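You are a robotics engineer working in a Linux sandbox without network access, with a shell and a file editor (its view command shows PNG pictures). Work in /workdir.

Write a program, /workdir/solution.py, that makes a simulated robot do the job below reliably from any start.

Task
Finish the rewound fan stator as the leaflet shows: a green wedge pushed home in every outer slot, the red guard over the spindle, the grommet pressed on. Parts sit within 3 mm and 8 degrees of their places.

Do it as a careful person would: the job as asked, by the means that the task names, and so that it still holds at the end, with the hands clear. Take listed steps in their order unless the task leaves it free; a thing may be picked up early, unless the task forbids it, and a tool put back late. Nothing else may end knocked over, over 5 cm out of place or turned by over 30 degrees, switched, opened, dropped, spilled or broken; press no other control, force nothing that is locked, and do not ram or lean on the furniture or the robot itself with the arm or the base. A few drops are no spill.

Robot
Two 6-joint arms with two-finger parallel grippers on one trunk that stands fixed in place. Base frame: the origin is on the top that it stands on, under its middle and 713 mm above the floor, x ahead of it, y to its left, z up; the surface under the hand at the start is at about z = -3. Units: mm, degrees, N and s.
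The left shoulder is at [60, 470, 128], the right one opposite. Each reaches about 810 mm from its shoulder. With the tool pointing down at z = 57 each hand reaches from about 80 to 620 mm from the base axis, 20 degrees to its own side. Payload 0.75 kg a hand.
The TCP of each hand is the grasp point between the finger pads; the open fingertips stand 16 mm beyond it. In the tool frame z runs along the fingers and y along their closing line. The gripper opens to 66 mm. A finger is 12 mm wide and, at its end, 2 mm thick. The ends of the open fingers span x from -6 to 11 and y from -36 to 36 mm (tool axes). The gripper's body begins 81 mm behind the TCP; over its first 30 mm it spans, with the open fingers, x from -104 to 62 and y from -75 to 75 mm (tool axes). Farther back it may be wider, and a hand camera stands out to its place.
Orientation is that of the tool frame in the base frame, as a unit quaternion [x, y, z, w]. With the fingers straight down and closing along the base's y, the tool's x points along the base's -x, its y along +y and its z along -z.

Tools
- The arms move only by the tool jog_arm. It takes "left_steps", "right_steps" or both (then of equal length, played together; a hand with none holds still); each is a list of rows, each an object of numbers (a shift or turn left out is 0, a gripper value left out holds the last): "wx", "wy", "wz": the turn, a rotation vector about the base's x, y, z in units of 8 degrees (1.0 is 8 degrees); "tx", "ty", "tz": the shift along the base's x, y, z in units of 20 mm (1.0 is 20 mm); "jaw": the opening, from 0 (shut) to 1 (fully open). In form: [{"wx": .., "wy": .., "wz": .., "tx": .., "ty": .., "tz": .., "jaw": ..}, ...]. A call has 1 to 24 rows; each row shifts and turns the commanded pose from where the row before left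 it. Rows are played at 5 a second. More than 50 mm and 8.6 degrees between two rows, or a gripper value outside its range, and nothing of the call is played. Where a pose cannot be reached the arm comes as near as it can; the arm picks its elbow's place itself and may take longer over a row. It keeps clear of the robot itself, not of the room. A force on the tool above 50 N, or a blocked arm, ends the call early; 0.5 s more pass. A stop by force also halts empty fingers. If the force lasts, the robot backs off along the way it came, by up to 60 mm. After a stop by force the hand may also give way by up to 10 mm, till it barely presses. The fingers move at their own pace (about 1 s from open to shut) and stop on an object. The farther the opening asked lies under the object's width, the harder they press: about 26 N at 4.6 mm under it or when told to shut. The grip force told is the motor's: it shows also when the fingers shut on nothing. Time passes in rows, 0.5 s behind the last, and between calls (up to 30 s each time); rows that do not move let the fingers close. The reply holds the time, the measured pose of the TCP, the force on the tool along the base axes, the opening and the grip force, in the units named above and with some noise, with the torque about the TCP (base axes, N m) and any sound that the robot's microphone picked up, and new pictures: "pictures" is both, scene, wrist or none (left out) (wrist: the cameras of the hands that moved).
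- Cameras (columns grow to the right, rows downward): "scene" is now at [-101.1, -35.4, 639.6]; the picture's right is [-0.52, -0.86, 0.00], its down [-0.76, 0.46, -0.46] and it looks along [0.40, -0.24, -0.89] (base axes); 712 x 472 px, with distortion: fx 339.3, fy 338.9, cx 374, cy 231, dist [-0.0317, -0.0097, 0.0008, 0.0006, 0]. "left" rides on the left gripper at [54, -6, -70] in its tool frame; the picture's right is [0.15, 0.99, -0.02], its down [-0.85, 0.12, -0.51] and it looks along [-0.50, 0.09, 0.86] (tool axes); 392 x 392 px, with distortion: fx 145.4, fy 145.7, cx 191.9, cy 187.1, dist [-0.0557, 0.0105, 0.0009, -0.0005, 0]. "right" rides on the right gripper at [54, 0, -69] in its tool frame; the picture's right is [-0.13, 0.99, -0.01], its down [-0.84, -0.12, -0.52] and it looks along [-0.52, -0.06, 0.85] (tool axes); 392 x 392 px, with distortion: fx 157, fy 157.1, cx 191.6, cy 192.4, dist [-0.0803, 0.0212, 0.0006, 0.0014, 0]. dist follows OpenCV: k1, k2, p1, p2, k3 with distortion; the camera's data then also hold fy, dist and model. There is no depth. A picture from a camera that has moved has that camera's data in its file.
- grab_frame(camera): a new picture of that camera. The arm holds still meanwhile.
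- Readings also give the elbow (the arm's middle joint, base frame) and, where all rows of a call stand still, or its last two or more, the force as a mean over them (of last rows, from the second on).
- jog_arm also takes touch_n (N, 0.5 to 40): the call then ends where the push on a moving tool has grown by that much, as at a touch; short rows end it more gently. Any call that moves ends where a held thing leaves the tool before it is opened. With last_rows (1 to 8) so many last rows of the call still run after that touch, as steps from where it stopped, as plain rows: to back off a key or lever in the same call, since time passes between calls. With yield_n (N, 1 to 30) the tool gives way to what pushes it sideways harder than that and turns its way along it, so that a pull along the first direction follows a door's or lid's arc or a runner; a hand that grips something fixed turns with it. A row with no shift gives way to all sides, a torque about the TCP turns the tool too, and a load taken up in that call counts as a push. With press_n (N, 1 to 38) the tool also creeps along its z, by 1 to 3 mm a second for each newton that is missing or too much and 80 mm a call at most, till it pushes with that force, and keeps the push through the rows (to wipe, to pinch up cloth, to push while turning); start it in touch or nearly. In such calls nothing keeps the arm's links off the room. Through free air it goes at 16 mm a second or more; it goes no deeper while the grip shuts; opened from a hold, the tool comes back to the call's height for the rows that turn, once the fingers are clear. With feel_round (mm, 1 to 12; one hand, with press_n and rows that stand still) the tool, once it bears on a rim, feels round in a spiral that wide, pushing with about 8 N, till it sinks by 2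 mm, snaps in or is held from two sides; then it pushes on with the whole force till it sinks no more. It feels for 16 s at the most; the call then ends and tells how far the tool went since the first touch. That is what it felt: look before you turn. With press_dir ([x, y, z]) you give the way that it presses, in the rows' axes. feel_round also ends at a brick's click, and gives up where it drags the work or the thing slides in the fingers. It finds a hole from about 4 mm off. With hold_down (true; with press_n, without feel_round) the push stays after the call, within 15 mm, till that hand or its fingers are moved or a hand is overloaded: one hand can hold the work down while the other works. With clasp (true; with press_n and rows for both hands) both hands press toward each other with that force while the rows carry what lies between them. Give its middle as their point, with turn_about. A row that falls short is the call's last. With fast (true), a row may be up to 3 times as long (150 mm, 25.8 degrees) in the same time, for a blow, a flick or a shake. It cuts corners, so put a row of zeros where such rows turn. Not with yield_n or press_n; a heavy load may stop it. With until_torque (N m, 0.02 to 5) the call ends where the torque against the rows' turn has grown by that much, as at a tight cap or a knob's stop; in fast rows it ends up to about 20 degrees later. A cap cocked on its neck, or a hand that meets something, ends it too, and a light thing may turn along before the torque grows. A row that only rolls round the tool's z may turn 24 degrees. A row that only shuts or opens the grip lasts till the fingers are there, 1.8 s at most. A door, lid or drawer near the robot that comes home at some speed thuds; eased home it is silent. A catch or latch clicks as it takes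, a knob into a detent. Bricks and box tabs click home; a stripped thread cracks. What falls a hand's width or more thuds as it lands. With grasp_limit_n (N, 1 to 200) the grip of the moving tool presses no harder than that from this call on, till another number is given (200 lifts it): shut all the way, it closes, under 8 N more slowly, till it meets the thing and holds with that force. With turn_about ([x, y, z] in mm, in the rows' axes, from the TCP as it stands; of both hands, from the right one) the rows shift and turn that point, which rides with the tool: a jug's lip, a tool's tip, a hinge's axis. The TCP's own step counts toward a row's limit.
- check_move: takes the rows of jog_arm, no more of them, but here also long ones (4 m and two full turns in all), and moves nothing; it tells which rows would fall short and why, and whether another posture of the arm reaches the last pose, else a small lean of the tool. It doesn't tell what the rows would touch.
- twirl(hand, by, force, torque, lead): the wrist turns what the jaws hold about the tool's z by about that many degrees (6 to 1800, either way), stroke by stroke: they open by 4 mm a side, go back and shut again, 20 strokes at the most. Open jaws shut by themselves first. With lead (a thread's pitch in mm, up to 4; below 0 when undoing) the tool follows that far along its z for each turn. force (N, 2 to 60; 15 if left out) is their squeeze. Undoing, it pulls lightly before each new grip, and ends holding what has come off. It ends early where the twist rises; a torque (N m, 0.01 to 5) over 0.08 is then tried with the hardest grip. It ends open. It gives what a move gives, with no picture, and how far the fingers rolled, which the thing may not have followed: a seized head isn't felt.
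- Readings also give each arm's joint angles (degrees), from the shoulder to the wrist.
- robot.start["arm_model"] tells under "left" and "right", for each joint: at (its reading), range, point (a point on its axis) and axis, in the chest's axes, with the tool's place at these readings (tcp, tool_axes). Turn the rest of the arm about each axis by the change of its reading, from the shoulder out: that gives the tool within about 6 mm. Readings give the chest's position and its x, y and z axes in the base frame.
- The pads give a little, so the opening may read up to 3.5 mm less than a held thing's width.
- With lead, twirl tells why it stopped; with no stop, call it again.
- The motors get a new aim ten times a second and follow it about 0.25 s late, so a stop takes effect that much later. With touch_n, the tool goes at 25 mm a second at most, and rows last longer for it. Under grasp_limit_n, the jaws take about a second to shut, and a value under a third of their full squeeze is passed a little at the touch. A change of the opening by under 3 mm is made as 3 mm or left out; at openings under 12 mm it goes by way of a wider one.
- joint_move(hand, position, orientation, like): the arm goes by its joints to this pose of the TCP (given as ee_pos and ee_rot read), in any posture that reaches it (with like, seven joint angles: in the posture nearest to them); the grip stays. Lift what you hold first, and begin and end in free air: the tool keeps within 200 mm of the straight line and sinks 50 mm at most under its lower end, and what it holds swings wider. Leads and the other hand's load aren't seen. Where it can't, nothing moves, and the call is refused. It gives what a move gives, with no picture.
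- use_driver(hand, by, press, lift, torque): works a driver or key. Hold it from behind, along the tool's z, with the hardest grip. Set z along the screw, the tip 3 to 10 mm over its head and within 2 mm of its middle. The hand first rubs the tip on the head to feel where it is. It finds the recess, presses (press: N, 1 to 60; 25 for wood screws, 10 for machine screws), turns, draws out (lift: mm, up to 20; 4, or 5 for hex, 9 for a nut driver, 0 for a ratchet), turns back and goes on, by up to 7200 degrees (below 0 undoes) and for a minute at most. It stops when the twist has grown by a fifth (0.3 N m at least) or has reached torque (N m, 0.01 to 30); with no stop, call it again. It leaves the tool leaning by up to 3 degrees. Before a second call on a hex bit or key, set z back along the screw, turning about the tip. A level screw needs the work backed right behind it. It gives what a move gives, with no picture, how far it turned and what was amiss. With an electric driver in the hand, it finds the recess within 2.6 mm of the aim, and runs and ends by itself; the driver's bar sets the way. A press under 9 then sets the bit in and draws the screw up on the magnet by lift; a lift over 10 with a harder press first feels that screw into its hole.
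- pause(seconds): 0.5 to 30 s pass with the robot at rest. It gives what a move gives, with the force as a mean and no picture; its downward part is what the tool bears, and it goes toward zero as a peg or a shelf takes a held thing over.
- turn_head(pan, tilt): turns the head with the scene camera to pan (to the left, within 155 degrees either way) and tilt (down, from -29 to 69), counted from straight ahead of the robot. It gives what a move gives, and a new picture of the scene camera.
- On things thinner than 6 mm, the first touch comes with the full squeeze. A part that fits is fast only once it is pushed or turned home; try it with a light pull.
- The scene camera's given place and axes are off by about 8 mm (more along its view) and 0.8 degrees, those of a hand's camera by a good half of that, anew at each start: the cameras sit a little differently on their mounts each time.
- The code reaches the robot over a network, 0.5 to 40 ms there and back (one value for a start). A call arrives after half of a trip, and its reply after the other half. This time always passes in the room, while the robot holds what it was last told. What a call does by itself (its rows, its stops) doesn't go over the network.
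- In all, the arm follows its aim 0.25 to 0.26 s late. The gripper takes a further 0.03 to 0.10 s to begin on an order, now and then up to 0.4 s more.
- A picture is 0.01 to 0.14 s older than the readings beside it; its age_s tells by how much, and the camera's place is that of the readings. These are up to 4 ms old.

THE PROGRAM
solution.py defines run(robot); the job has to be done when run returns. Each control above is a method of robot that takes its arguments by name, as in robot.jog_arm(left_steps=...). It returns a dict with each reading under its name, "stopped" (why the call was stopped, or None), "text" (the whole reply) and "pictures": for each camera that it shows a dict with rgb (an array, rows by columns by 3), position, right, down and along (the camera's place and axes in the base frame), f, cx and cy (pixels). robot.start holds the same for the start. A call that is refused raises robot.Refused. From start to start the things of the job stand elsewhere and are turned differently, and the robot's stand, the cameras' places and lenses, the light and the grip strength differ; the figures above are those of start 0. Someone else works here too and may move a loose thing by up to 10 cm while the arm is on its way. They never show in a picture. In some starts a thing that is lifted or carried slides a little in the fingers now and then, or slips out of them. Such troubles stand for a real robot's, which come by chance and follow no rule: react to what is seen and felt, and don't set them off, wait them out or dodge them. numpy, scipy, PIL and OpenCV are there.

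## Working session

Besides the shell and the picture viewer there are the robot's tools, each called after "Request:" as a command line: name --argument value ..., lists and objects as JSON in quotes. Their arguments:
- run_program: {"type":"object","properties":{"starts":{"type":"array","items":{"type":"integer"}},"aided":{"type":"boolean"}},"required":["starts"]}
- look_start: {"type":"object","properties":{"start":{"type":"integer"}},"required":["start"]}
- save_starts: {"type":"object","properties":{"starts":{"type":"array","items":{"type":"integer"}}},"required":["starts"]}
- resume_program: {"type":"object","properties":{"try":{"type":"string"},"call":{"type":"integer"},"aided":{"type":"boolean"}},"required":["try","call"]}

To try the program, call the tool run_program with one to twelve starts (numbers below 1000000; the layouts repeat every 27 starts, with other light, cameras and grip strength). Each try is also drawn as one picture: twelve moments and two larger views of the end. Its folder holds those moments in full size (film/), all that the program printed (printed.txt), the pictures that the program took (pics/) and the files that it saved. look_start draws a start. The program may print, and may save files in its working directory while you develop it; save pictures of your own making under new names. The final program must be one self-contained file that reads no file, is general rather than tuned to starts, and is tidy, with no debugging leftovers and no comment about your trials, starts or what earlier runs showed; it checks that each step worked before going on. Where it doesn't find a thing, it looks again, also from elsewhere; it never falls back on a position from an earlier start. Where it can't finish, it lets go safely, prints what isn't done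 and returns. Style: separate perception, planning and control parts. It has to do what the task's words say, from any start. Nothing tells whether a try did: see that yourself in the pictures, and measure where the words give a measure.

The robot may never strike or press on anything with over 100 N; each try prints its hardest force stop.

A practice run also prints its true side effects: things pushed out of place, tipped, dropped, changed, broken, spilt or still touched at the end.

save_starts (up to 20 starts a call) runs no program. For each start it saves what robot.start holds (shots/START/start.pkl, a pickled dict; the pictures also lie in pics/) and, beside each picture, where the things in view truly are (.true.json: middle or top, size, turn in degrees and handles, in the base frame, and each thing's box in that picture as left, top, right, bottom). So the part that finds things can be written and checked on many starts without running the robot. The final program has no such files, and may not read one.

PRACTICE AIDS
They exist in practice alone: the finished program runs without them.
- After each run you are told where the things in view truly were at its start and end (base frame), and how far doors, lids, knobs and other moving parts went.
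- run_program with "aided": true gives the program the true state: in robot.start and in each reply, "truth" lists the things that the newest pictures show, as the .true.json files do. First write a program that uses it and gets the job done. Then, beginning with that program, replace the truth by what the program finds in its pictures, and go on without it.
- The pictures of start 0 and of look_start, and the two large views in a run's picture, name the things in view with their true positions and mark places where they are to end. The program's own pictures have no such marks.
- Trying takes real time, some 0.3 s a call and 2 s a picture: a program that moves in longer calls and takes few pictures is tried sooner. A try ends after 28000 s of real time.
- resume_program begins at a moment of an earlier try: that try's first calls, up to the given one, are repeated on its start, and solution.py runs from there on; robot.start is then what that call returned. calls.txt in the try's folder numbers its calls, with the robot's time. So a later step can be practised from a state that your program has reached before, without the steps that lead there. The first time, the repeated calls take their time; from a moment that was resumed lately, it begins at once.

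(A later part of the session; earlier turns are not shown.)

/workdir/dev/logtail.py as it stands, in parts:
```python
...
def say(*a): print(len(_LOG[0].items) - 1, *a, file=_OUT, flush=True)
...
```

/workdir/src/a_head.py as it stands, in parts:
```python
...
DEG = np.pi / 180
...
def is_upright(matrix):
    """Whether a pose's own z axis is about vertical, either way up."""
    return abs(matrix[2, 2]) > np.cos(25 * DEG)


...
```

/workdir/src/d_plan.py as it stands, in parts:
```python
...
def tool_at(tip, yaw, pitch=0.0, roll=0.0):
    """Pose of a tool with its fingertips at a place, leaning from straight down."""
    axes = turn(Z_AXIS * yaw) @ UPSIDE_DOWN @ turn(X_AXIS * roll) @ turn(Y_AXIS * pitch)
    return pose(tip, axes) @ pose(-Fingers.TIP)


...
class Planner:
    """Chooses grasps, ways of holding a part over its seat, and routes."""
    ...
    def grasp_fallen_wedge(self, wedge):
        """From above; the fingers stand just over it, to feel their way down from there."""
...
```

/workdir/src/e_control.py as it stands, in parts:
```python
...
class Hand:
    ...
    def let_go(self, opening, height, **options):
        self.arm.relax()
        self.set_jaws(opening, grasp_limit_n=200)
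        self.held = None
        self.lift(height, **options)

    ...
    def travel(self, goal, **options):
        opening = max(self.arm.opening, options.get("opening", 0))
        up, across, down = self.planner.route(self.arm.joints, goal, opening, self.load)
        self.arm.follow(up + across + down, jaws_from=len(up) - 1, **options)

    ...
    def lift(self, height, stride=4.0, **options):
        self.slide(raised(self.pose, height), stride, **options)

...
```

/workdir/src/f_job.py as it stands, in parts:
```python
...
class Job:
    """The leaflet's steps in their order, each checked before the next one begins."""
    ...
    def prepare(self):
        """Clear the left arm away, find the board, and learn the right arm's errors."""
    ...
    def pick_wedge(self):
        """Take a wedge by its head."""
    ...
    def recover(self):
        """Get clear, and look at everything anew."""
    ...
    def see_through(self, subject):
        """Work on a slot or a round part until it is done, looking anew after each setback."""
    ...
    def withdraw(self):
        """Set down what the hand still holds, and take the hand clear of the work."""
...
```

```bash
cd /workdir && cat src/c_parts.py; cat dev/logtail.py; cat dev/build.py; cat dev/ed.py
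```

```text
# ======================================================================================
# Perception: the loose parts
# ======================================================================================

def in_sight(picture, points, scale, margin=0.0):
    """Which points neither the work nor a finger hides."""
    clear = picture.finger_gap(points) > margin
    clear |= apply(inverse(picture.tool), points)[:, 2] < Fingers.TIP[2]
    return clear & ~behind_work(picture.eye / scale, points / scale)


def green_axis(pictures, scale):
    """Weights of red, green and blue that cancel on wood and on white in this light."""
    points = scale * np.array([(x + along, 2.8 * y, 0.5) for x, y in Kit.RACKS for along in (-16, 16)])
    wood = []
    for picture in pictures:
        pixels = picture.project(points)
        column, row = pixels[picture.frames(pixels) & in_sight(picture, points, scale, 3)].astype(int).T
        wood.extend(picture.rgb[row, column])
    colours = np.vstack([picture.rgb[::3, ::3].reshape(-1, 3) for picture in pictures])
    colours = colours[colours.max(1) < 240]
    white = colours[colours.min(1) >= np.percentile(colours.min(1), 85)]
    axis = np.cross(np.median(unit(white), 0), np.median(unit(np.array(wood)), 0))
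    return (axis / axis[1]).astype(np.float32)


class WedgeSkin:
    """Small patches that cover a wedge.

    A wedge's frame has its origin at the nose, x along the width and z towards the head.
    """

    def __init__(self, scale, spacing=0.7):
        corners = np.array([(1, 1, 2), (-1, 1, 2), (-1, -1, 2), (1, -1, 2)]) / 2 * scale
        nose = corners * (Kit.NOSE_WIDTH, Kit.NOSE_THICK, 0)
        neck = corners * (Kit.WEDGE_WIDTH, Kit.WEDGE_THICK, Kit.TAPER_LENGTH)
        head = corners * (Kit.WEDGE_WIDTH, Kit.WEDGE_THICK, Kit.WEDGE_LENGTH)
        faces = [(4, *head), (5, *nose[::-1])]
        faces += [(k, low[k - 1], low[k], high[k], high[k - 1])
                  for k in range(4) for low, high in ((nose, neck), (neck, head))]
        patches, numbers = [], []
        for number, a, b, c, d in faces:
            across, up = (2 + int(np.linalg.norm(edge) / spacing) for edge in (c - d, d - a))
            grid = np.linspace(np.linspace(a, b, across), np.linspace(d, c, across), up)
            quads = np.stack([grid[:-1, :-1], grid[:-1, 1:], grid[1:, 1:], grid[1:, :-1]])
            patches.append(quads.reshape(4, -1, 3))
            numbers += [number] * patches[-1].shape[1]
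        self.length = Kit.WEDGE_LENGTH * scale
        self.patches = np.hstack(patches)
        self.centres = self.patches.mean(0)
        height = self.centres[:, 2] / self.length - 0.5
        self.shadings = np.c_[np.ones(len(numbers)), 2 * height, 4 * height ** 2, np.eye(6)[numbers]]


class WedgeSketch:
    """A wedge drawn into a window of one picture, with free shading, for comparing."""

    def __init__(self, skin, picture, wedge, others, scale, blur, haze):
        self.skin, self.picture, self.blur = skin, picture, np.hypot(blur, haze)
        corners = picture.project(apply(wedge, skin.patches))
        first, second = corners[2] - corners[0], corners[3] - corners[1]
        areas = (first[:, 1] * second[:, 0] - first[:, 0] * second[:, 1]) / 2
        self.shown = ((areas > 0) & picture.frames(corners[0], 4)
                      & in_sight(picture, apply(wedge, skin.centres), scale))
        self.areas = areas[self.shown]
        self.usable = self.areas.sum() > 6
        if not self.usable:
            return
        pixels, margin = corners[0][self.shown], 2 + 2.5 * self.blur
        self.corner = np.maximum(pixels.min(0) - margin, 0).astype(int)
        self.size = np.minimum(pixels.max(0) + margin + 2, picture.size).astype(int) - self.corner
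        grid = np.stack(np.meshgrid(*map(np.arange, self.size)), -1).reshape(-1, 2) + self.corner
        green = cv2.GaussianBlur(picture.green, (0, 0), haze) if haze else picture.green
        self.free = np.ones(len(grid), bool)
        for other in others:
            points = apply(other, skin.centres[::3])
            spots = picture.project(points)
            near = ((spots > self.corner - 3) & (spots < self.corner + self.size + 3)).all(1)
            if near.any():
                spots = spots[near & in_sight(picture, points, scale)]
                self.free &= self._splat(spots, np.ones((len(spots), 1)))[:, 0] < 0.02
        self.seen = green[grid[self.free, 1], grid[self.free, 0]]
        self.layers = self.draw(wedge, skin.shadings)
        self.usable = self.layers[:, 0].sum() > 6

    def _splat(self, pixels, amounts):
        local = np.clip(pixels - self.corner, 0, self.size - 1.001)
        whole, count = local.astype(int), amounts.shape[1]
        image = np.zeros((*self.size[::-1], count))
        for step in itertools.product((0, 1), repeat=2):
            share = (1 - np.abs(local - whole - step)).prod(1)
            np.add.at(image, (whole[:, 1] + step[1], whole[:, 0] + step[0]), share[:, None] * amounts)
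        return cv2.GaussianBlur(image, (0, 0), self.blur).reshape(-1, count)

    def draw(self, wedge, shadings):
        pixels = self.picture.project(apply(wedge, self.skin.centres[self.shown]))
        return self._splat(pixels, shadings[self.shown] * self.areas[:, None])[self.free]

    def compare(self, trials):
        """The misfit, its change under each trial pose, and the share of the green explained."""
        layers, seen = self.layers, self.seen
        restraint = 0.15 * np.linalg.norm(layers[:, 0]) * np.eye(layers.shape[1])[1:]
        system, padding = np.vstack([layers, restraint]), np.zeros(len(restraint))
        solver = np.linalg.pinv(system)
        tones = solver @ np.r_[seen, padding]
        drawn = layers @ tones
        strength = drawn.sum() / layers[:, 0].sum()
        shading = (self.skin.shadings @ tones)[:, None]
        slopes = np.array([np.r_[self.draw(trial, shading)[:, 0] - drawn, padding] for trial in trials]).T
        slopes -= system @ (solver @ slopes)
        misfit = np.r_[seen, padding] - system @ tones
        floor = 2.0 ** 2 * len(seen)
        noise = 3 * np.sqrt((misfit @ misfit + floor) / len(seen))
        likeness = (seen @ seen - misfit @ misfit) / (seen @ seen + 0.25 * floor) * (strength > 6)
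        return misfit / noise, slopes / noise, likeness


class WedgeFinder:
    """Finds wedges by their green, and measures them by drawing them into the pictures."""
    STANDING = np.array([3, 3, 0.2, 0.3 * DEG, 0.3 * DEG, 40 * DEG])
    FALLEN = np.array([3, 3, 5, 15 * DEG, 15 * DEG, 20 * DEG])
    LYING = np.array([3, 0.2, 4, 0.3 * DEG, 15 * DEG, 1 * DEG])
    FAINT = 5.0

    def __init__(self, scale, pictures):
        self.scale, self.skin, self.blur = scale, WedgeSkin(scale), 1.1
        self.green_axis = green_axis(pictures, scale)

    def _develop(self, pictures):
        for picture in pictures:
            if picture.green is None:
                unclipped = 2 * (248 - picture.rgb[..., 0])
                green = np.maximum(np.minimum(picture.rgb @ self.green_axis, unclipped), 0)
                picture.green = cv2.morphologyEx(green, cv2.MORPH_TOPHAT, np.ones((25, 25)))

    def measure(self, pictures, guess, spread, others=(), hazes=(2, 1, 0, 0, 0), pivot=None):
        """The pose near the guess that fits the pictures best, and how well (0 to 1)."""
        self._develop(pictures)
        pivot = Z_AXIS * self.skin.length / 2 if pivot is None else pivot
        twist, likeness = np.zeros(6), 0.0
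        for haze in hazes:
            wedge = nudged(guess, twist * spread, pivot)
            trials = [nudged(guess, (twist + step) * spread, pivot) for step in 0.01 * np.eye(6)]
            sketches = [WedgeSketch(self.skin, picture, wedge, others, self.scale, self.blur, haze)
                        for picture in pictures]
            results = [sketch.compare(trials) for sketch in sketches if sketch.usable]
            if not results:
                return wedge, 0.0
            misfits, slopes, likenesses = zip(*results)
            misfit, slopes = np.concatenate(misfits), np.vstack(slopes) / 0.01
            twist += np.linalg.solve(slopes.T @ slopes + np.eye(6), slopes.T @ misfit - twist)
            likeness = np.mean(likenesses)
        return nudged(guess, twist * spread, pivot), likeness

    def measure_fallen(self, pictures, guess, others):
        """As measure, for a wedge that lies or leans and may do so either way round."""
        middle, along, spread = apply(guess, Z_AXIS * self.skin.length / 2), guess[:3, 2], self.FALLEN
        resting = (ground_height(*middle[:2] / self.scale) + Kit.WEDGE_THICK / 2) * self.scale
        if middle[2] < resting + 3:
            middle[2], along, spread = resting, unit(along * (1, 1, 0)), self.LYING
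        results = [self.measure(pictures, rod_pose(middle, way * along, self.skin.length), spread, others) for way in (1, -1)]
        say(' fallen', [(r[0][:3, 3], r[0][:3, 2], round(r[1], 4)) for r in results])  #D
        return max(results, key=lambda result: result[1])

    def _green_space(self, pictures):
        """Points of a millimetre grid that look green from wherever they are seen, and how green."""
        points = []
        for picture in pictures:
            ridge = picture.green > np.maximum(2 * self.FAINT, 0.7 * ndimage.maximum_filter(picture.green, 5))
            rays = picture.rays(np.argwhere(ridge)[:, ::-1])
            rays = rays[rays[:, 2] < -0.5]
            depths = (np.arange(-9.0, 76) - picture.eye[2]) / rays[:, 2:]
            points.append((picture.eye + depths[..., None] * rays[:, None]).reshape(-1, 3))
        points = np.unique(np.round(np.vstack(points)), axis=0)
        x, y, z = points.T / self.scale
        ground = ground_height(x, y)
        points = points[(z > ground) & (z < ground + np.where(ground < 0, 12, Kit.WEDGE_LENGTH + 3))
                        & (y < 95) & (y > -220) & (np.abs(x) < 380)]
        hits, misses, pallor = np.zeros((3, len(points)))
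        for picture in pictures:
            pixels = picture.project(points)
            framed, strength = picture.frames(pixels), sample(picture.green, pixels)
            green = framed & (strength > self.FAINT)
            hits += green
            pallor[green] += 1 / strength[green]
            misses[framed & ~green] += in_sight(picture, points[framed & ~green], self.scale, 2)
            points, hits, misses, pallor = (each[misses <= 2] for each in (points, hits, misses, pallor))
        sure = hits >= 3 + 3 * misses
        return points[sure], hits[sure] / pallor[sure]

    def _guesses(self, cloud):
        """Likely poses, with their spread, of a wedge that fills a cloud of points."""
        middle = cloud.mean(0)
        along = np.linalg.svd(cloud - middle, full_matrices=False)[2][0]
        floor = min(0.0, ground_height(*middle[:2] / self.scale)) * self.scale
        head = cloud[np.abs(cloud[:, 2] - floor - self.skin.length + 6) < 4]
        guesses = []
        if len(head) > 20:
            guesses += [(flat_pose(*head.mean(0)[:2], floor, yaw * DEG), self.STANDING)
                        for yaw in (90, 30, 150)]
        if abs(along[2]) < 0.96 or not guesses:
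            guesses += [(rod_pose(middle, way * along, self.skin.length), self.FALLEN) for way in (1, -1)]
        return guesses

    def _clouds(self, pictures, known):
        """The cores of the green regions apart from the known wedges, the greenest first."""
        points, green = self._green_space(pictures)
        for wedge in known:
            apart = gap_to_rod(points, wedge, self.skin.length + 8) > 5
            points, green = points[apart], green[apart]
        if not len(points):
            return []
        cells = tuple((points - points.min(0)).astype(int).T)
        space = np.zeros(np.ptp(points, axis=0).astype(int) + 1, np.float32)
        space[cells] = green
        labels = ndimage.label(space > 0.45 * ndimage.maximum_filter(space, 13), np.ones((3, 3, 3)))[0][cells]
        regions = [labels == label for label in np.flatnonzero(np.bincount(labels) > 60) if label]
        return [points[region] for region in sorted(regions, key=lambda region: -np.percentile(green[region], 80))]

    def find_all(self, pictures, known=()):
        """Poses of the wedges that the pictures show, other than the known ones."""
        self._develop(pictures)
        missing = len(Kit.SLOTS) - len(known)
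        guesses = [self._guesses(cloud) for cloud in self._clouds(pictures, known)[:missing + 6]]
        rough, found = [options[0][0] for options in guesses[:missing]], []
        for number, options in enumerate(guesses):
            others = [*known, *found, *rough[number + 1:]]
            results = [(*self.measure(pictures, guess, spread, others), spread is self.STANDING)
                       for guess, spread in options]
            wedge, likeness, _ = max(results, key=lambda result: result[1] + 0.05 * result[2])
            say('cloud', round(likeness, 2), wedge[:3, 3], wedge[:3, 2], wedge[:3, 1])  #D
            if likeness > 0.62:
                found.append(wedge)
            if len(found) == missing:
                break
        return found


class RoundFinder:
    """Finds the guard or the grommet by its round outline and the bore in its top.

    Such a part's frame has its origin in the middle of its underside.
    """
    RESTING = np.array([4, 4, 1.0, 2 * DEG, 2 * DEG, 0])

    def __init__(self, shape, scale):
        self.shape, self.scale = shape, scale
        around = ring(36)
        self.points = scale * np.vstack([shape.radius * around + shape.rim[0] * Z_AXIS,
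                                         shape.radius * around + shape.rim[1] * Z_AXIS,
                                         shape.bore * around[::2] + shape.height * Z_AXIS])
        self.outward = np.vstack([around, around, -around[::2]])
        self.sides = np.repeat([1, -1, 0], [36, 36, 18])

    def _edges(self, picture, part, reach):
        """For outline points in sight: their numbers, the edges found, normals, how many were due."""
        points, outward = apply(part, self.points), self.outward @ part[:3, :3].T
        pixels = picture.project(points)
        due = ((self.sides * ((picture.eye - points) * outward).sum(1) >= 0) & picture.frames(pixels, 5)
               & (picture.finger_gap(points) > 1 + 0.5 * reach))
        due &= (self.sides == 0) | in_sight(picture, points + Z_AXIS, self.scale)
        index = np.flatnonzero(due)
        normals = picture.normals(points[index], outward[index], part[:3, 2])
        found, clear = find_steps(picture.rgb @ self.shape.tint, pixels[index], normals, reach)
        bore = self.sides[index] == 0
        found[bore], clear[bore] = find_steps(picture.rgb[..., 0] * 2, pixels[index][bore], normals[bore], reach)
        return index[clear], found[clear], normals[clear], len(index)

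    def measure(self, pictures, guess, spread=RESTING, reaches=(8, 5, 3, 2, 2)):
        """The pose near the guess that fits the pictures best, and how well (0 to 1)."""
        pivot = Z_AXIS * self.scale * 0.7 * self.shape.height
        unknowns = np.zeros(8)

        def misfit(trial):
            points = apply(nudged(guess, trial[:6] * spread, pivot), self.points)
            bloom = 0.3 * np.where(self.sides == 0, *trial[6:])
            return np.concatenate([((found - picture.project(points[index])) * normals).sum(1) - bloom[index]
                                   for picture, (index, found, normals, _) in zip(pictures, edges)])

        for reach in reaches:
            part = nudged(guess, unknowns[:6] * spread, pivot)
            edges = [self._edges(picture, part, reach) for picture in pictures]
            unknowns, _ = robust_step(misfit, unknowns, np.zeros(8), np.eye(8), 0.3 * reach)
        fitting = (np.abs(misfit(unknowns)) < 1.0).sum()
        return nudged(guess, unknowns[:6] * spread, pivot), fitting / max(12, sum(edge[3] for edge in edges))

    def _likely_places(self, pictures, count):
        """Places where the pictures agree on a patch of the part's tint and size."""
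        cell, places = 2.0, []
        x, y = np.meshgrid(np.arange(-400, 400, cell), np.arange(-240, 130, cell))
        radius = self.shape.radius * self.scale / cell
        support = ndimage.maximum_filter(ground_height(x / self.scale, y / self.scale), int(radius))
        for level in np.unique(support):
            points = np.c_[x.ravel(), y.ravel(), np.full(x.size, (level + np.mean(self.shape.rim)) * self.scale)]
            votes, voters = np.zeros(x.shape), np.full(x.shape, 12.0)
            for picture in pictures:
                pixels = picture.project(points)
                seen = (picture.frames(pixels) & (picture.finger_gap(points) > 2)
                        & (unit(picture.eye - points)[:, 2] > 0.7)).reshape(x.shape)
                plan = sample(picture.rgb @ self.shape.tint, pixels).reshape(x.shape)
                for way in ring(12)[:, :2]:
                    inner, outer = (tuple(np.round(way * far).astype(int)) for far in (0.7 * radius, radius + 3))
                    both = np.roll(seen, inner, (0, 1)) & np.roll(seen, outer, (0, 1))
                    contrast = np.roll(plan, inner, (0, 1)) - np.roll(plan, outer, (0, 1))
                    votes += both * np.clip(contrast / 25, -1, 1)
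                    voters += both
            score = votes / voters * (support == level)
            peaks = (score == ndimage.maximum_filter(score, 9)) & (score > 0.25)
            places += zip(score[peaks], x[peaks], y[peaks], itertools.repeat(level * self.scale))
        return [place[1:] for place in sorted(places, reverse=True)[:count]]

    def find(self, pictures):
        """The part's pose, or None."""
        results = [self.measure(pictures, pose(place)) for place in self._likely_places(pictures, 4)]
        part, likeness = max(results, key=lambda result: result[1], default=(None, 0))
        say(self.shape.name, [(r[0][:3, 3], round(r[1], 2)) for r in results])  #D
        return part if likeness > 0.55 else None


import pickle as _pickle
_OUT = open('out.txt', 'w')
def say(*a): print(len(_LOG[0].items) - 1, *a, file=_OUT, flush=True)
class _Log:
    def __init__(s, robot):
        s.r = robot; s.items = [('start', {}, robot.start)]; s.tag = ''
        s.Refused = robot.Refused; s.start = robot.start; s.notes = []
    def __getattr__(s, n):
        f = getattr(s.r, n)
        def g(**k):
            import sys
            out = f(**k); fr = sys._getframe(1); names = []
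            while fr is not None and fr.f_code.co_name != 'run':
                names.append(fr.f_code.co_name); fr = fr.f_back
            out['tag'] = s.tag; out['stack'] = names[::-1]
            out['state'] = _TR[0].state.copy() if _TR else None
            if _TR and out.get('pictures'): out['cov'] = _TR[0].covariance.copy()
            s.items.append((n, k, out))
            if out.get('stopped'): say('STOPPED', out['stopped'])
            if 'heard' in out['text'] and 'snap' not in out['text']: say('HEARD', out['text'].partition('heard')[2])
            return out
        return g
_TR = []; _LOG = []
_init = Tracker.__init__
def _tinit(self, *a, **k):
    _init(self, *a, **k); _TR[:] = [self]
Tracker.__init__ = _tinit
_run = run
def run(robot):
    np.set_printoptions(precision=2, suppress=True, linewidth=200, legacy='1.25')
    r = _Log(robot); _LOG[:] = [r]
    try:
        _run(r)
    finally:
        _pickle.dump(r.items, open('log.pkl', 'wb'))
import sys
parts=[open(f'/workdir/src/{f}.py').read().strip('\n') for f in ['a_head','b_track','c_parts','d_plan','e_control','f_job']]
s='\n\n\n'.join(parts)+'\n'
exec(compile(s,'check','exec'),{})
if 'final' in sys.argv: s=''.join(l for l in s.splitlines(True) if not l.rstrip().endswith('#D'))
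else: s+=''.join(open(f).read() for f in sys.argv[1:])+open('/workdir/dev/logtail.py').read()
compile(s,'solution.py','exec'); open('/workdir/solution.py','w').write(s); print(len(s.splitlines()),'lines')
class Ed:
    def __init__(s,f): s.f='/workdir/src/'+f; s.s=open(s.f).read()
    def __call__(s,a,b,n=1):
        assert s.s.count(a)==n,(a,s.s.count(a)); s.s=s.s.replace(a,b); open(s.f,'w').write(s.s)
    def between(s,a,b,new):
        i=s.s.index(a); j=s.s.index(b,i) if b else len(s.s); s.s=s.s[:i]+new+s.s[j:]; open(s.f,'w').write(s.s)
```

```bash
cd /workdir && cat src/b_track.py; cat dev/sum.py dev/tr.py dev/t8.py dev/show.py dev/seg.sh
```

```text
# ======================================================================================
# Perception: pictures, and where the hand truly is against the board
# ======================================================================================

def sample(image, pixels):
    return ndimage.map_coordinates(image, [pixels[..., 1], pixels[..., 0]], order=1,
                                   mode="nearest")


class Picture:
    """One picture with its lens. The tracker moves its poses to the board's frame."""

    def __init__(self, data, chain=None, reading=None):
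        self.rgb = cv2.GaussianBlur(np.asarray(data["rgb"], np.float32), (0, 0), 0.6)
        self.size = np.array(self.rgb.shape[1::-1])
        self.focal = np.array([data["f"], data.get("fy", data["f"])], float)
        self.centre = np.array([data["cx"], data["cy"]], float)
        self.distortion = np.array(data.get("dist", np.zeros(5)), float)
        self.lens = np.zeros(3)
        axes = Rotation.from_matrix(np.array([data["right"], data["down"], data["along"]]).T)
        self.camera = pose(data["position"], axes.as_matrix())
        self.tool = self.joints = self.opening = None
        self.green, self.load = None, np.zeros((0, 3))
        if chain is not None:
            self.tool, self.joints = chain.pose_of(reading), chain.joints_of(reading)
            self.opening = reading[chain.side + "_opening"]

    @property
    def eye(self):
        return self.camera[:3, 3]

    def project(self, points):
        local = (points - self.eye) @ self.camera[:3, :3]
        depth = np.maximum(local[..., 2], 1e-3)
        x, y = local[..., 0] / depth, local[..., 1] / depth
        k1, k2, p1, p2, k3 = self.distortion
        r2 = np.minimum(x * x + y * y, 4.0)
        radial = 1 + r2 * (k1 + r2 * (k2 + r2 * k3))
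        skew = 2 * np.clip(p1 * y + p2 * x, -0.02, 0.02)
        bent = np.stack([x * (radial + skew) + p2 * r2, y * (radial + skew) + p1 * r2], -1)
        return bent * self.focal * (1 + self.lens[0]) + self.centre + self.lens[1:]

    def rays(self, pixels):
        """Directions of the lines of sight through pixels."""
        local = np.c_[(pixels - self.centre) / self.focal, np.ones(len(pixels))]
        for _ in range(6):
            local[:, :2] += (pixels - self.project(apply(self.camera, local))) / self.focal
        return unit(local @ self.camera[:3, :3].T)

    def normals(self, points, outward, axis):
        """Directions in the picture across edges that run round an axis, towards their outside."""
        pixels = self.project(points)
        along = unit(self.project(points + 0.1 * np.cross(axis, outward)) - pixels)
        across = np.c_[along[:, 1], -along[:, 0]]
        return across * np.sign(((self.project(points + 0.1 * outward) - pixels) * across).sum(1))[:, None]

    def frames(self, pixels, border=2):
        return ((pixels >= border) & (pixels <= self.size - 1 - border)).all(-1)

    def behind_load(self, points):
        """Which points the part in the hand may hide."""
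        if not len(self.load):
            return np.zeros(len(points), bool)
        rays = unit(apply(self.tool, self.load) - self.eye)
        middle = unit(rays.mean(0))
        return unit(points - self.eye) @ middle > (rays @ middle).min()

    def finger_gap(self, points):
        """How far (mm, at the fingertips) the lines of sight pass clear of the fingers."""
        if self.tool is None:
            return np.full(len(points), np.inf)
        to_tool = inverse(self.tool)
        eye = apply(to_tool, self.eye)

        def shadow(local):
            reach = (Fingers.TIP[2] - eye[2]) / np.maximum(local[..., 2:] - eye[2], 1e-3)
            return (eye + (local - eye) * reach)[..., :2]

        seen, gap = shadow(apply(to_tool, points)), np.inf
        outline = [Fingers.BACK + 45 * Fingers.BACK_RISE, Fingers.BACK, Fingers.FRONT,
                   Fingers.OUTER, Fingers.OUTER + 45 * Fingers.OUTER_RISE, Fingers.KNUCKLE]
        for side in (1, -1):
            corners = shadow(Fingers.placed(outline, side, self.opening))
            along = unit(np.diff(corners[:5], axis=0))
            outward = side * np.c_[along[:, 1], -along[:, 0]]
            past = seen @ outward.T - (corners[:4] * outward).sum(1)
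            past[:, 3] = np.minimum(past[:, 3], seen[:, 0] - corners[5, 0])
            gap = np.minimum(gap, past.max(1))
        return gap


def behind_cylinder(eye, points, radius, foot, top):
    """Which points an upright cylinder about the origin hides from the eye."""
    sight = eye - points
    enter, leave = (np.clip((z - points[:, 2]) / sight[:, 2], 0, 1) for z in (foot, top))
    nearest = -(points[:, :2] * sight[:, :2]).sum(1) / ((sight[:, :2] ** 2).sum(1) + 1e-9)
    passing = points[:, :2] + np.clip(nearest, enter, leave)[:, None] * sight[:, :2]
    return (leave > enter) & (np.hypot(*passing.T) < radius)


def behind_box(eye, points, low, high):
    sight = eye - points + 1e-9
    first, second = (low - points) / sight, (high - points) / sight
    enter, leave = np.minimum(first, second).max(1), np.maximum(first, second).min(1)
    return leave > np.maximum(enter, 0)


def behind_work(eye, points):
    """Which points the stator or a rack hides (all in the board's frame, at scale 1)."""
    hidden = behind_cylinder(eye, points, Kit.CORE_RADIUS, Kit.CORE_FOOT, Kit.CORE_TOP)
    hidden |= behind_cylinder(eye, points, Kit.SPINDLE_RADIUS, Kit.CORE_TOP, Kit.SPINDLE_TOP)
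    for centre in np.array(Kit.RACKS):
        hidden |= behind_box(eye, points, np.r_[centre - Kit.RACK_HALF, -1],
                             np.r_[centre + Kit.RACK_HALF, Kit.RACK_TOP])
    return hidden


def ground_height(x, y):
    """Height of the bench, board, rack or stator at places in the board's frame (scale 1)."""
    on_board = (np.abs(x) < Kit.BOARD_HALF[0]) & (np.abs(y) < Kit.BOARD_HALF[1])
    rack_x, rack_y = Kit.RACKS[-1]
    on_rack = ((np.abs(np.abs(x) - rack_x) < Kit.RACK_HALF[0])
               & (np.abs(np.abs(y) - rack_y) < Kit.RACK_HALF[1]))
    return np.select([np.hypot(x, y) < Kit.CORE_RADIUS, on_rack, on_board],
                     [Kit.CORE_TOP, Kit.RACK_TOP, 0.0], -Kit.BOARD_THICK)


def search_board(picture, around, reach, yaws, scale):
    """Best match of the board's pattern of warm and neutral colours: (score, x, y, yaw)."""
    cell = 4.0
    rgb = cv2.GaussianBlur(picture.rgb, (0, 0), 1.0)
    warmth = (rgb[..., 0] - rgb[..., 2]) / (rgb.sum(2) + 60)
    x, y = np.meshgrid(np.arange(-70, 71) * cell, np.arange(-23, 24) * cell)
    height = ground_height(x / scale, y / scale)
    pattern = ((height == 0) | (height == Kit.CORE_TOP)).astype(np.float32)
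    margin = int(reach / cell)
    wide = np.meshgrid(np.arange(-70 - margin, 71 + margin), np.arange(-23 - margin, 24 + margin))
    grid = np.stack([*wide, 0 * wide[0]], -1).reshape(-1, 3) * cell
    best = (-1.0,)
    for yaw in yaws:
        frame = flat_pose(*around, yaw)
        points = apply(frame, grid)
        pixels = picture.project(points)
        seen = picture.frames(pixels) & (picture.finger_gap(points) > 0)
        if seen.sum() < 100:
            continue
        plan = sample(warmth, pixels)
        plan[~seen] = np.percentile(plan[seen], [20, 90]).mean()
        eye = apply(inverse(frame), picture.eye)
        face = -eye[:2] * Kit.CORE_TOP / (eye[2] / scale - Kit.CORE_TOP)
        steel = np.hypot(x - face[0], y - face[1]) < 34 * eye[2] / (eye[2] / scale - Kit.CORE_TOP)
        scores = cv2.matchTemplate(plan.reshape(wide[0].shape), pattern * ~steel,
                                   cv2.TM_CCOEFF_NORMED)
        _, score, _, (column, row) = cv2.minMaxLoc(scores)
        place = apply(frame, [(column - margin) * cell, (row - margin) * cell, 0])
        best = max(best, (score, place[0], place[1], yaw))
    return best


def find_steps(image, pixels, normals, reach):
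    """Strongest fall of the image along each normal: its pixel, and whether it is clear."""
    offsets = np.arange(-reach - 1, reach + 1.01, 0.5)
    profiles = sample(image, pixels[:, None] + offsets[None, :, None] * normals[:, None])
    falls = profiles[:, :-4] - profiles[:, 4:]
    peak, rows = falls.argmax(1), np.arange(len(pixels))
    clear = (peak > 0) & (peak < falls.shape[1] - 1) & (falls[rows, peak] > 8)
    peak = np.clip(peak, 1, falls.shape[1] - 2)
    before, at, after = (falls[rows, peak + k] for k in (-1, 0, 1))
    shift = offsets[peak + 2] + 0.25 * (before - after) / np.minimum(before - 2 * at + after, -1e-6)
    return pixels + shift[:, None] * normals, clear


def robust_step(misfit, state, mean, covariance, tolerance):
    """One Gauss-Newton update from a prior that discounts outliers: new state and covariance."""
    sizes = np.sqrt(np.diag(covariance))
    base = misfit(state)
    slopes = np.array([base - misfit(state + step) for step in np.diag(sizes) * 1e-3]).T * 1e3
    prior = np.linalg.inv(covariance / np.outer(sizes, sizes))
    pull, step = prior @ ((mean - state) / sizes), np.zeros(len(state))
    noise = max(0.45, tolerance)
    for widen in (3, 2, 1.5, 1, 1, 1):
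        weights = (1 + ((base - slopes @ step) / (tolerance * widen)) ** 2) ** -2 / noise ** 2
        information = prior + slopes.T @ (slopes * weights[:, None])
        step = np.linalg.solve(information, pull + slopes.T @ (weights * base))
    spread = np.linalg.inv(information) * np.outer(sizes, sizes)
    return state + step * sizes, (spread + spread.T) / 2


class Outline:
    """Points on the edges of board, racks and stator, with the way to their darker side."""
    BOARD, RACK, HOLE, RIM, BORE = range(5)

    def __init__(self):
        pieces = self._rectangle((0, 0), Kit.BOARD_HALF, Kit.BOARD_EDGE, (50, 14), self.BOARD)
        for centre in Kit.RACKS:
            pieces += self._rectangle(centre, Kit.RACK_HALF, Kit.RACK_TOP, (16, 6), self.RACK)
        face, top = Z_AXIS * Kit.CORE_TOP, Z_AXIS * Kit.SPINDLE_TOP
        for centre in Kit.HOLES:
            pieces.append((face + centre + Kit.HOLE_RADIUS * ring(12), -ring(12), self.HOLE))
        rim = ring(72, 2.5 * DEG)
        pieces.append((face + Kit.CORE_RADIUS * rim, rim, self.RIM))
        pieces.append((top + Kit.BORE_RADIUS * ring(8), -ring(8), self.BORE))
        self.points = np.vstack([piece[0] for piece in pieces])
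        self.outward = np.vstack([piece[1] for piece in pieces])
        self.kinds = np.concatenate([np.full(len(piece[0]), piece[2]) for piece in pieces])

    @staticmethod
    def _rectangle(centre, half, height, counts, kind):
        pieces = []
        for along, side in itertools.product((0, 1), (1, -1)):
            outward = side * np.eye(3)[1 - along]
            span = np.linspace(3 - half[along], half[along] - 3, counts[along])
            points = (*centre, height) + outward * half[1 - along] + np.outer(span, np.eye(3)[along])
            pieces.append((points, np.tile(outward, (len(span), 1)), kind))
        return pieces

    def plain_from(self, eye):
        """Which points show as clean outlines from this place in the board's frame."""
        sight = eye - self.points
        facing = (sight * self.outward).sum(1) / sight[:, 2]
        low = self.kinds <= self.RACK
        spoilt = low & (facing > 0) | (self.kinds == self.RIM) & (facing < -0.15)
        spoilt |= low & behind_cylinder(eye, self.points, Kit.CORE_RADIUS + 3, Kit.CORE_FOOT - 5,
                                        Kit.COIL_TOP)
        spoilt |= (self.kinds != self.BORE) & behind_cylinder(
            eye, self.points, Kit.HUB_RADIUS + 2, Kit.CORE_TOP, Kit.SPINDLE_TOP + 2)
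        return ~spoilt


Fit = collections.namedtuple("Fit", "share edges state covariance")


class Tracker:
    """A Kalman filter on the arm's errors, the hand camera's mount and the work's pose.

    Every picture of the hand camera is matched to the work's outline, which tells where
    the tool truly is; between pictures the corrected joint readings carry that on.
    All poses that it gives and takes are in the board's frame.
    """
    JOINTS, FLEX, MOUNT, LENS = slice(0, 6), slice(6, 9), slice(9, 15), slice(15, 18)
    BLOOM, BOARD, SCALE, STATOR, PLAY = slice(18, 20), slice(20, 24), 24, slice(25, 28), slice(28, 34)
    SPREAD = np.r_[np.array([1.2, 1, 1.2, 3, 3, 3]) * DEG, [0.15 * DEG] * 3, [6] * 3, [0.6 * DEG] * 3,
                   0.004, 0.5, 0.5, 0.2, 0.2, 20, 20, 8, 4 * DEG, 0.05, 0.2, 0.2, 2 * DEG,
                   [0.3] * 3, [0.12 * DEG] * 3]

    def __init__(self, chain, picture, board):
        self.chain, self.outline = chain, Outline()
        self.mount = inverse(picture.tool) @ picture.camera
        self.state = np.zeros(len(self.SPREAD))
        self.state[self.BOARD], self.state[self.SCALE], self.state[self.BLOOM] = board, 1.06, 0.2
        self.first_guess = self.state.copy()
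        self.covariance = np.diag(self.SPREAD ** 2)
        self.last_joints = picture.joints
        self.covered = set()

    @property
    def scale(self):
        return self.state[self.SCALE]

    @property
    def board(self):
        return flat_pose(*self.state[self.BOARD])

    @property
    def stator(self):
        x, y, yaw = self.state[self.STATOR]
        return flat_pose(x, y, 0, yaw)

    def _joint_errors(self, joints, state):
        errors = state[self.JOINTS].copy()
        errors[2:5] += state[self.FLEX] * (self.chain.gravity(joints)[2:5] - (3.9, 0, 0))
        return errors

    def tool(self, joints, state=None):
        """Where the tool truly is at these joint readings."""
        state = self.state if state is None else state
        true_joints = joints + self._joint_errors(joints, state)
        return (inverse(flat_pose(*state[self.BOARD])) @ self.chain.forward(true_joints)
                @ nudge(state[self.PLAY]))

    def joints_for(self, goal, near=None):
        """The joint readings at which the tool truly is at the goal, or None."""
        true_joints = self.chain.solve(self.board @ goal @ inverse(nudge(self.state[self.PLAY])), near)
        if true_joints is None:
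            return None
        return true_joints - self._joint_errors(true_joints - self.state[self.JOINTS], self.state)

    def place(self, picture, state=None):
        """Give a picture of the hand camera its corrected poses."""
        state = self.state if state is None else state
        picture.tool = self.tool(picture.joints, state)
        picture.camera = picture.tool @ self.mount @ nudge(state[self.MOUNT])
        picture.lens = state[self.LENS].copy()

    def loosen(self, shift, yaw, stator_yaw):
        """Allow for the work having moved by about this much."""
        index = np.r_[self.BOARD, self.STATOR]
        self.covariance[index, index] += np.square([shift, shift, 0, yaw, 0.05, 0.05, stator_yaw])

    def _outline_points(self, state, index, outward=0.0):
        points = (self.outline.points[index] + outward * self.outline.outward[index])
        points = points * state[self.SCALE]
        x, y, yaw = state[self.STATOR]
        turning = self.outline.kinds[index] >= Outline.HOLE
        points[turning] = apply(flat_pose(x, y, 0, yaw), points[turning])
        return points

    def _match_outline(self, picture, state, reach):
        """Edges near the expected outline: their misfit by state, the points due, those found."""
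        self.place(picture, state)
        index = np.flatnonzero(self.outline.plain_from(picture.eye / state[self.SCALE])
                               & ~np.isin(self.outline.kinds, list(self.covered)))
        points = self._outline_points(state, index)
        pixels = picture.project(points)
        due = picture.frames(pixels, 5) & (picture.finger_gap(points) > 1.5 + 0.7 * reach) & ~picture.behind_load(points)
        index, points, pixels = index[due], points[due], pixels[due]
        normals = picture.normals(points, self._outline_points(state, index, 1.0) - points, Z_AXIS)
        wooden = self.outline.kinds[index] == Outline.BOARD
        found, clear = find_steps(picture.rgb[..., 2], pixels, normals, reach)
        found[wooden], clear[wooden] = find_steps(picture.rgb[..., 0] - picture.rgb[..., 2],
                                                  pixels[wooden], normals[wooden], reach)

        def misfit(trial):
            self.place(picture, trial)
            expected = picture.project(self._outline_points(trial, index[clear]))
            bloom = np.where(wooden[clear], *trial[self.BLOOM])
            return ((found[clear] - expected) * normals[clear]).sum(1) - bloom
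        return misfit, index, index[clear]

    def _stator_turn(self, picture):
        """How far the dark holes in the stator's face show it to have been turned."""
        self.place(picture)
        angles = np.arange(-25, 26) * DEG
        spots = np.vstack([hole + 3 * ring(6) + Z_AXIS * Kit.CORE_TOP for hole in Kit.HOLES])
        points = np.vstack([apply(self.stator @ flat_pose(0, 0, 0.1, angle), spots * self.scale) for angle in angles])
        pixels = picture.project(points)
        seen = (picture.frames(pixels) & (picture.finger_gap(points) > 2)
                & ~behind_work(picture.eye / self.scale, points / self.scale)).reshape(len(angles), -1)
        if Outline.HOLE in self.covered or seen.sum(1).min() < 12:
            return 0.0
        light = np.average(sample(picture.rgb[..., 2], pixels).reshape(seen.shape), 1, seen)
        return angles[light.argmin()] * (light.min() < 0.5 * light[len(angles) // 2] - 10)

    def _prior(self, picture):
        """Mean and covariance of the state once the arm has moved on to this picture."""
        moved = np.abs(picture.joints - self.last_joints).max()
        fading = np.ones(len(self.state))
        fading[self.PLAY] = 0.9 * np.exp(-moved / (25 * DEG))
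        return self.state * fading, self.covariance * np.outer(fading, fading) + np.diag((1 - fading ** 2) * self.SPREAD ** 2)

    def _fit(self, picture, reaches, guess=None):
        """The share is that of the edges which fit, across the board or along it if that is less."""
        mean, prior = self._prior(picture)
        state = mean if guess is None else guess
        for reach in reaches:
            misfit, due, found = self._match_outline(picture, state, reach)
            state, covariance = robust_step(misfit, state, mean, prior, 0.25 * reach)
        fitting = found[np.abs(misfit(state)) < 0.7]
        got, wanted = ((self.outline.outward[index] ** 2).sum(0) + 4 for index in (fitting, due))
        return Fit((got / wanted).min(), len(fitting), state, covariance)

    def _adopt(self, picture, fit, least_share, fewest):
        accepted = fit.share >= least_share and fit.edges >= fewest
        picture.quality = round(fit.share, 2), fit.edges  #D
        if accepted:
            self.state, self.covariance, self.last_joints = fit.state, fit.covariance, picture.joints
        self.place(picture)
        return accepted

    def absorb(self, picture, reaches=(5, 3, 2), fewest=30):
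        """Learn from a picture of the hand camera. False if the work isn't where expected."""
        return self._adopt(picture, self._fit(picture, reaches), 0.55, fewest)

    def follow_stator(self, picture):
        """After a picture was absorbed: catch up with a larger turn of the stator."""
        turned = self._stator_turn(picture)
        if abs(turned) > 3.5 * DEG:
            say('NOTE stator turned', turned / DEG)  #D
            self.state[self.STATOR] += Z_AXIS * turned
            self.loosen(0, 0, 3 * DEG)
            self.absorb(picture)

    def _guesses(self, picture):
        """States to begin a fit from: the expected one, the searched-for one, then ones near it."""
        yield self.state
        _, x, y, yaw = search_board(picture, (0, 0, 0), 120, np.arange(-30, 31, 2) * DEG, self.scale)
        for aside in (0, 10, -10, 20, -20):
            guess = self.state.copy()
            guess[self.BOARD] = *apply(self.board, (x + aside, y, 0)), guess[self.BOARD][3] + yaw
            yield guess

    def catch(self, picture):
        """As absorb, for when the work may be some centimetres from where it is expected."""
        fits = []
        for guess in self._guesses(picture):
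            fits.append(self._fit(picture, (10, 7, 5, 5, 3, 2), guess))
            self.place(picture)
            if fits[-1].share > 0.85 and fits[-1].edges > 30:
                break
        say('catch', [round(fit.share, 2) for fit in fits])  #D
        return self._adopt(picture, max(fits, key=lambda fit: fit.share * (fit.edges > 30)), 0.7, 30)

    def revise(self, pictures):
        """Go through the first pictures again, now that it is known how to read them."""
        guess, self.state = self.state, self.first_guess.copy()
        self.covariance = np.diag(self.SPREAD ** 2)
        taken = [picture for picture in pictures if self._adopt(picture, self._fit(picture, (4, 2), guess), 0.7, 30)]
        for picture in taken:
            self.place(picture)
        return taken

    def absorb_fingers(self, pictures):
        """Find the fingers' outline in the mean of pictures taken at one opening."""
        picture, strokes = pictures[-1], []
        darkness = -np.mean([each.rgb.mean(2) for each in pictures], 0)
        opening = np.mean([each.opening for each in pictures])
        for side, (start, end, count) in itertools.product((1, -1), [
                (Fingers.OUTER + 35 * Fingers.OUTER_RISE, Fingers.OUTER, 14),
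                (Fingers.FRONT, Fingers.BACK, 5),
                (Fingers.BACK, Fingers.BACK + 45 * Fingers.BACK_RISE, 14)]):
            points = Fingers.placed(np.linspace(start, end, count + 2)[1:-1], side, opening)
            strokes.append((points, points + 0.1 * side * unit(points[-1] - points[0])))
        points, ahead = (np.vstack(part) for part in zip(*strokes))
        state = self.state
        for reach in (7, 4, 2):
            self.place(picture, state)
            pixels = picture.project(apply(picture.tool, points))
            along = unit(picture.project(apply(picture.tool, ahead)) - pixels)
            normals = np.c_[-along[:, 1], along[:, 0]]
            found, clear = find_steps(darkness, pixels, normals, reach)

            def misfit(trial):
                self.place(picture, trial)
                return ((found - picture.project(apply(picture.tool, points))) * normals).sum(1)[clear]
            state, covariance = robust_step(misfit, state, self.state, self.covariance, 0.25 * reach)
        accepted = (np.abs(misfit(state)) < 0.8).sum() > 0.6 * len(points)
        say('fingers', (np.abs(misfit(state)) < 0.8).sum(), np.median(np.abs(misfit(state))))  #D
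        if accepted:
            self.state, self.covariance = state, covariance
        return accepted


import sys,glob,re,numpy as np
for r in sorted(glob.glob(f'runs/{sys.argv[1]}_*'),key=lambda r:int(r.split('start')[1])):
    T=open(r+'/out.txt').read().splitlines(); g=lambda k:[l for l in T if k in l]
    vec=lambda l:np.array(re.findall(r'\[([^\]]*)\]',l)[-1].split(),float)
    low=[np.hypot(*vec(l)[:2]) for l in g(' lowered')] or [0]
    P=[l.split() for l in g(' pushed')]
    yaw=[vec(l)[1] for l in g(' look')] or [0]
    print(r[5:],'t',g('STEP')[-1].split()[2:] if g('STEP') else '','low %.1f/%.1f'%(np.mean(low),max(low)),'rim',[l.split()[0] for l in g(' RIM')],'pushed',' '.join(p[2]+('' if p[3]=='True' else '!') for p in P),'yaw',yaw[-1])
    for l in T:
        if re.search('TROUBLE|STOPPED|HEARD|LOST|pressed|NOTE',l): print('     ',l[:150])
import sys,pickle
L=pickle.load(open(f'runs/{sys.argv[1]}/log.pkl','rb'))
for i in range(int(sys.argv[2]),min(len(L),int(sys.argv[3])+1)):
    o=L[i][2]
    T=[(t['centre'],t['yaw'],t['tilt']) for t in o.get('truth') or [] if 'green' in t['name'] and t['tilt']>2]
    if T: print(i,o['right_ee_pos'],o['right_opening'],T)
exec(open('solution.py').read().split('import pickle as _pickle')[0])
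import pickle,time,sys
np.set_printoptions(precision=2,suppress=True,linewidth=200,legacy="1.25"); say=print
def job_at(run):
    L=pickle.load(open(f'runs/{run}/log.pkl','rb')); st=L[0][2]; ch=Chain(st,'right')
    j=Job.__new__(Job); j.tracker=tr=Tracker(ch,Picture(st['pictures']['right'],ch,st),(0,0,0,0)); j.bench=Bench(tr); j.planner=Planner(tr,j.bench); j.done=set()
    def pic(i,after=True):
        o=L[i][2]; p=Picture(o['pictures']['right'],ch,o); tr.state=L[min(max(i+after,first),len(L)-1)][2]['state'].copy(); tr.covariance=o['cov'].copy(); tr.last_joints=p.joints; tr.place(p); return p
    S=[i for i,(n,k,o) in enumerate(L) if o.get('tag')=='survey' and o['pictures']]; first=S[-1]+1
    P=[pic(i) for i in S]; j.scale=tr.scale; j.wedge_finder=WedgeFinder(tr.scale,P); j.finders={s:RoundFinder(s,tr.scale) for s in (Kit.GUARD,Kit.GROMMET)}
    return j,L,pic,P
if __name__=='__main__':
  for run in ('017_start7','017_start4','017_start5'):
    j,L,pic,P=job_at(run); I=[i for i in range(20,300) if 'right' in L[i][2].get('pictures',{})]
    print([(i,round(t/DEG)) for i in I if (t:=j.tracker._stator_turn(pic(i)))])
    if run=='017_start4':
        Q=[pic(i) for i in I if L[i][2]['tag']=='again'][:11]; t=time.time()
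        for n in range(3,7): j.wedge_proud(n,Q)
        print(time.time()-t)
# usage: show.py run out cols scale x0,y0,x1,y1 call...
import sys,pickle,numpy as np,cv2
run,out,cols,sc,box=sys.argv[1:6]; cols=int(cols); sc=float(sc); x0,y0,x1,y1=map(int,box.split(','))
L=pickle.load(open(f'runs/{run}/log.pkl','rb')); ims=[]
for c in sys.argv[6:]:
    for cam,p in L[int(c)][2]['pictures'].items():
        im=cv2.resize(np.asarray(p['rgb'],np.uint8)[y0:y1,x0:x1,::-1],None,fx=sc,fy=sc,interpolation=cv2.INTER_CUBIC)
        cv2.putText(im,c,(2,12),0,.45,(0,255,255)); ims.append(im)
while len(ims)%cols: ims.append(ims[0]*0)
cv2.imwrite(out,np.vstack([np.hstack(ims[i:i+cols]) for i in range(0,len(ims),cols)]))
#!/bin/bash
# seg.sh run from to [exclude]
awk -v a=$2 -v b=$3 '$1>=a && $1<=b' runs/$1/out.txt | grep -v "${4:-follow\|shift\|cloud\| look\| aim\|route}" | sed 's/  */ /g' | cut -c1-${5:-125}
```

View /workdir/start0/pics/000_scene.png

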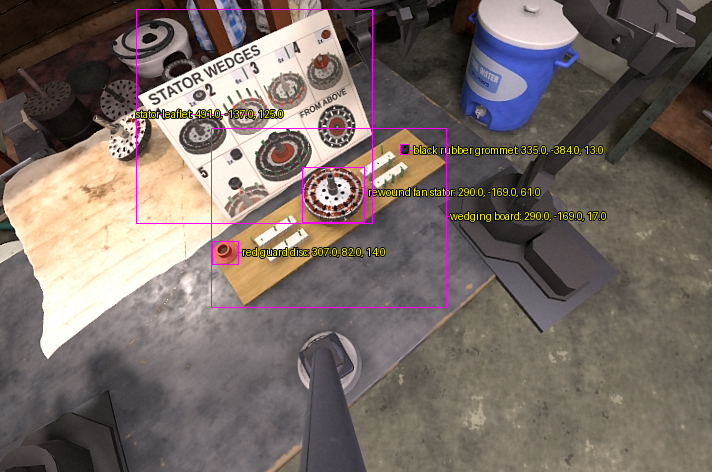

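```bash
cd /workdir && cat > dev/drop.py <<'E'


_PLACES = [(75, -45, 0, 90), (150, -110, -8, 60), (200, 45, 0, 100), (-60, -100, -8, 120), (120, 0, 0, 0), (85, 10, 0, 90)]
def _next(self):
    fallen = [w for w in self.bench.loose_wedges if not is_upright(w)]
    if fallen: return fallen[0], self.grasp_fallen_wedge(fallen[0])
    return _old_next(self)
_old_next = Planner.next_wedge
Planner.next_wedge = _next
def _work(self):
    self.prepare()
    k = int(abs(self.robot.start['right_wrist_force'][0]) * 10 + abs(self.robot.start['left_wrist_force'][1]) * 10)
    x, y, z, yaw = _PLACES[k % len(_PLACES)]
    self.pick_wedge()
    say('NOTE laying down at', x, y, z, yaw)
    self.hand.travel(tool_at((x, y, z + 45), yaw * DEG, 20 * DEG))
    self.hand.lift(-8)
    self.hand.let_go(25, 30)
    self.recover()
    self.MOST_SETBACKS = 2
    try:
        self.see_through(11)
    except self.troubles as t:
        print('gave up', t)
    self.withdraw()
Job.work = _work
E
python dev/build.py dev/drop.py
```

```text
1918 lines
```

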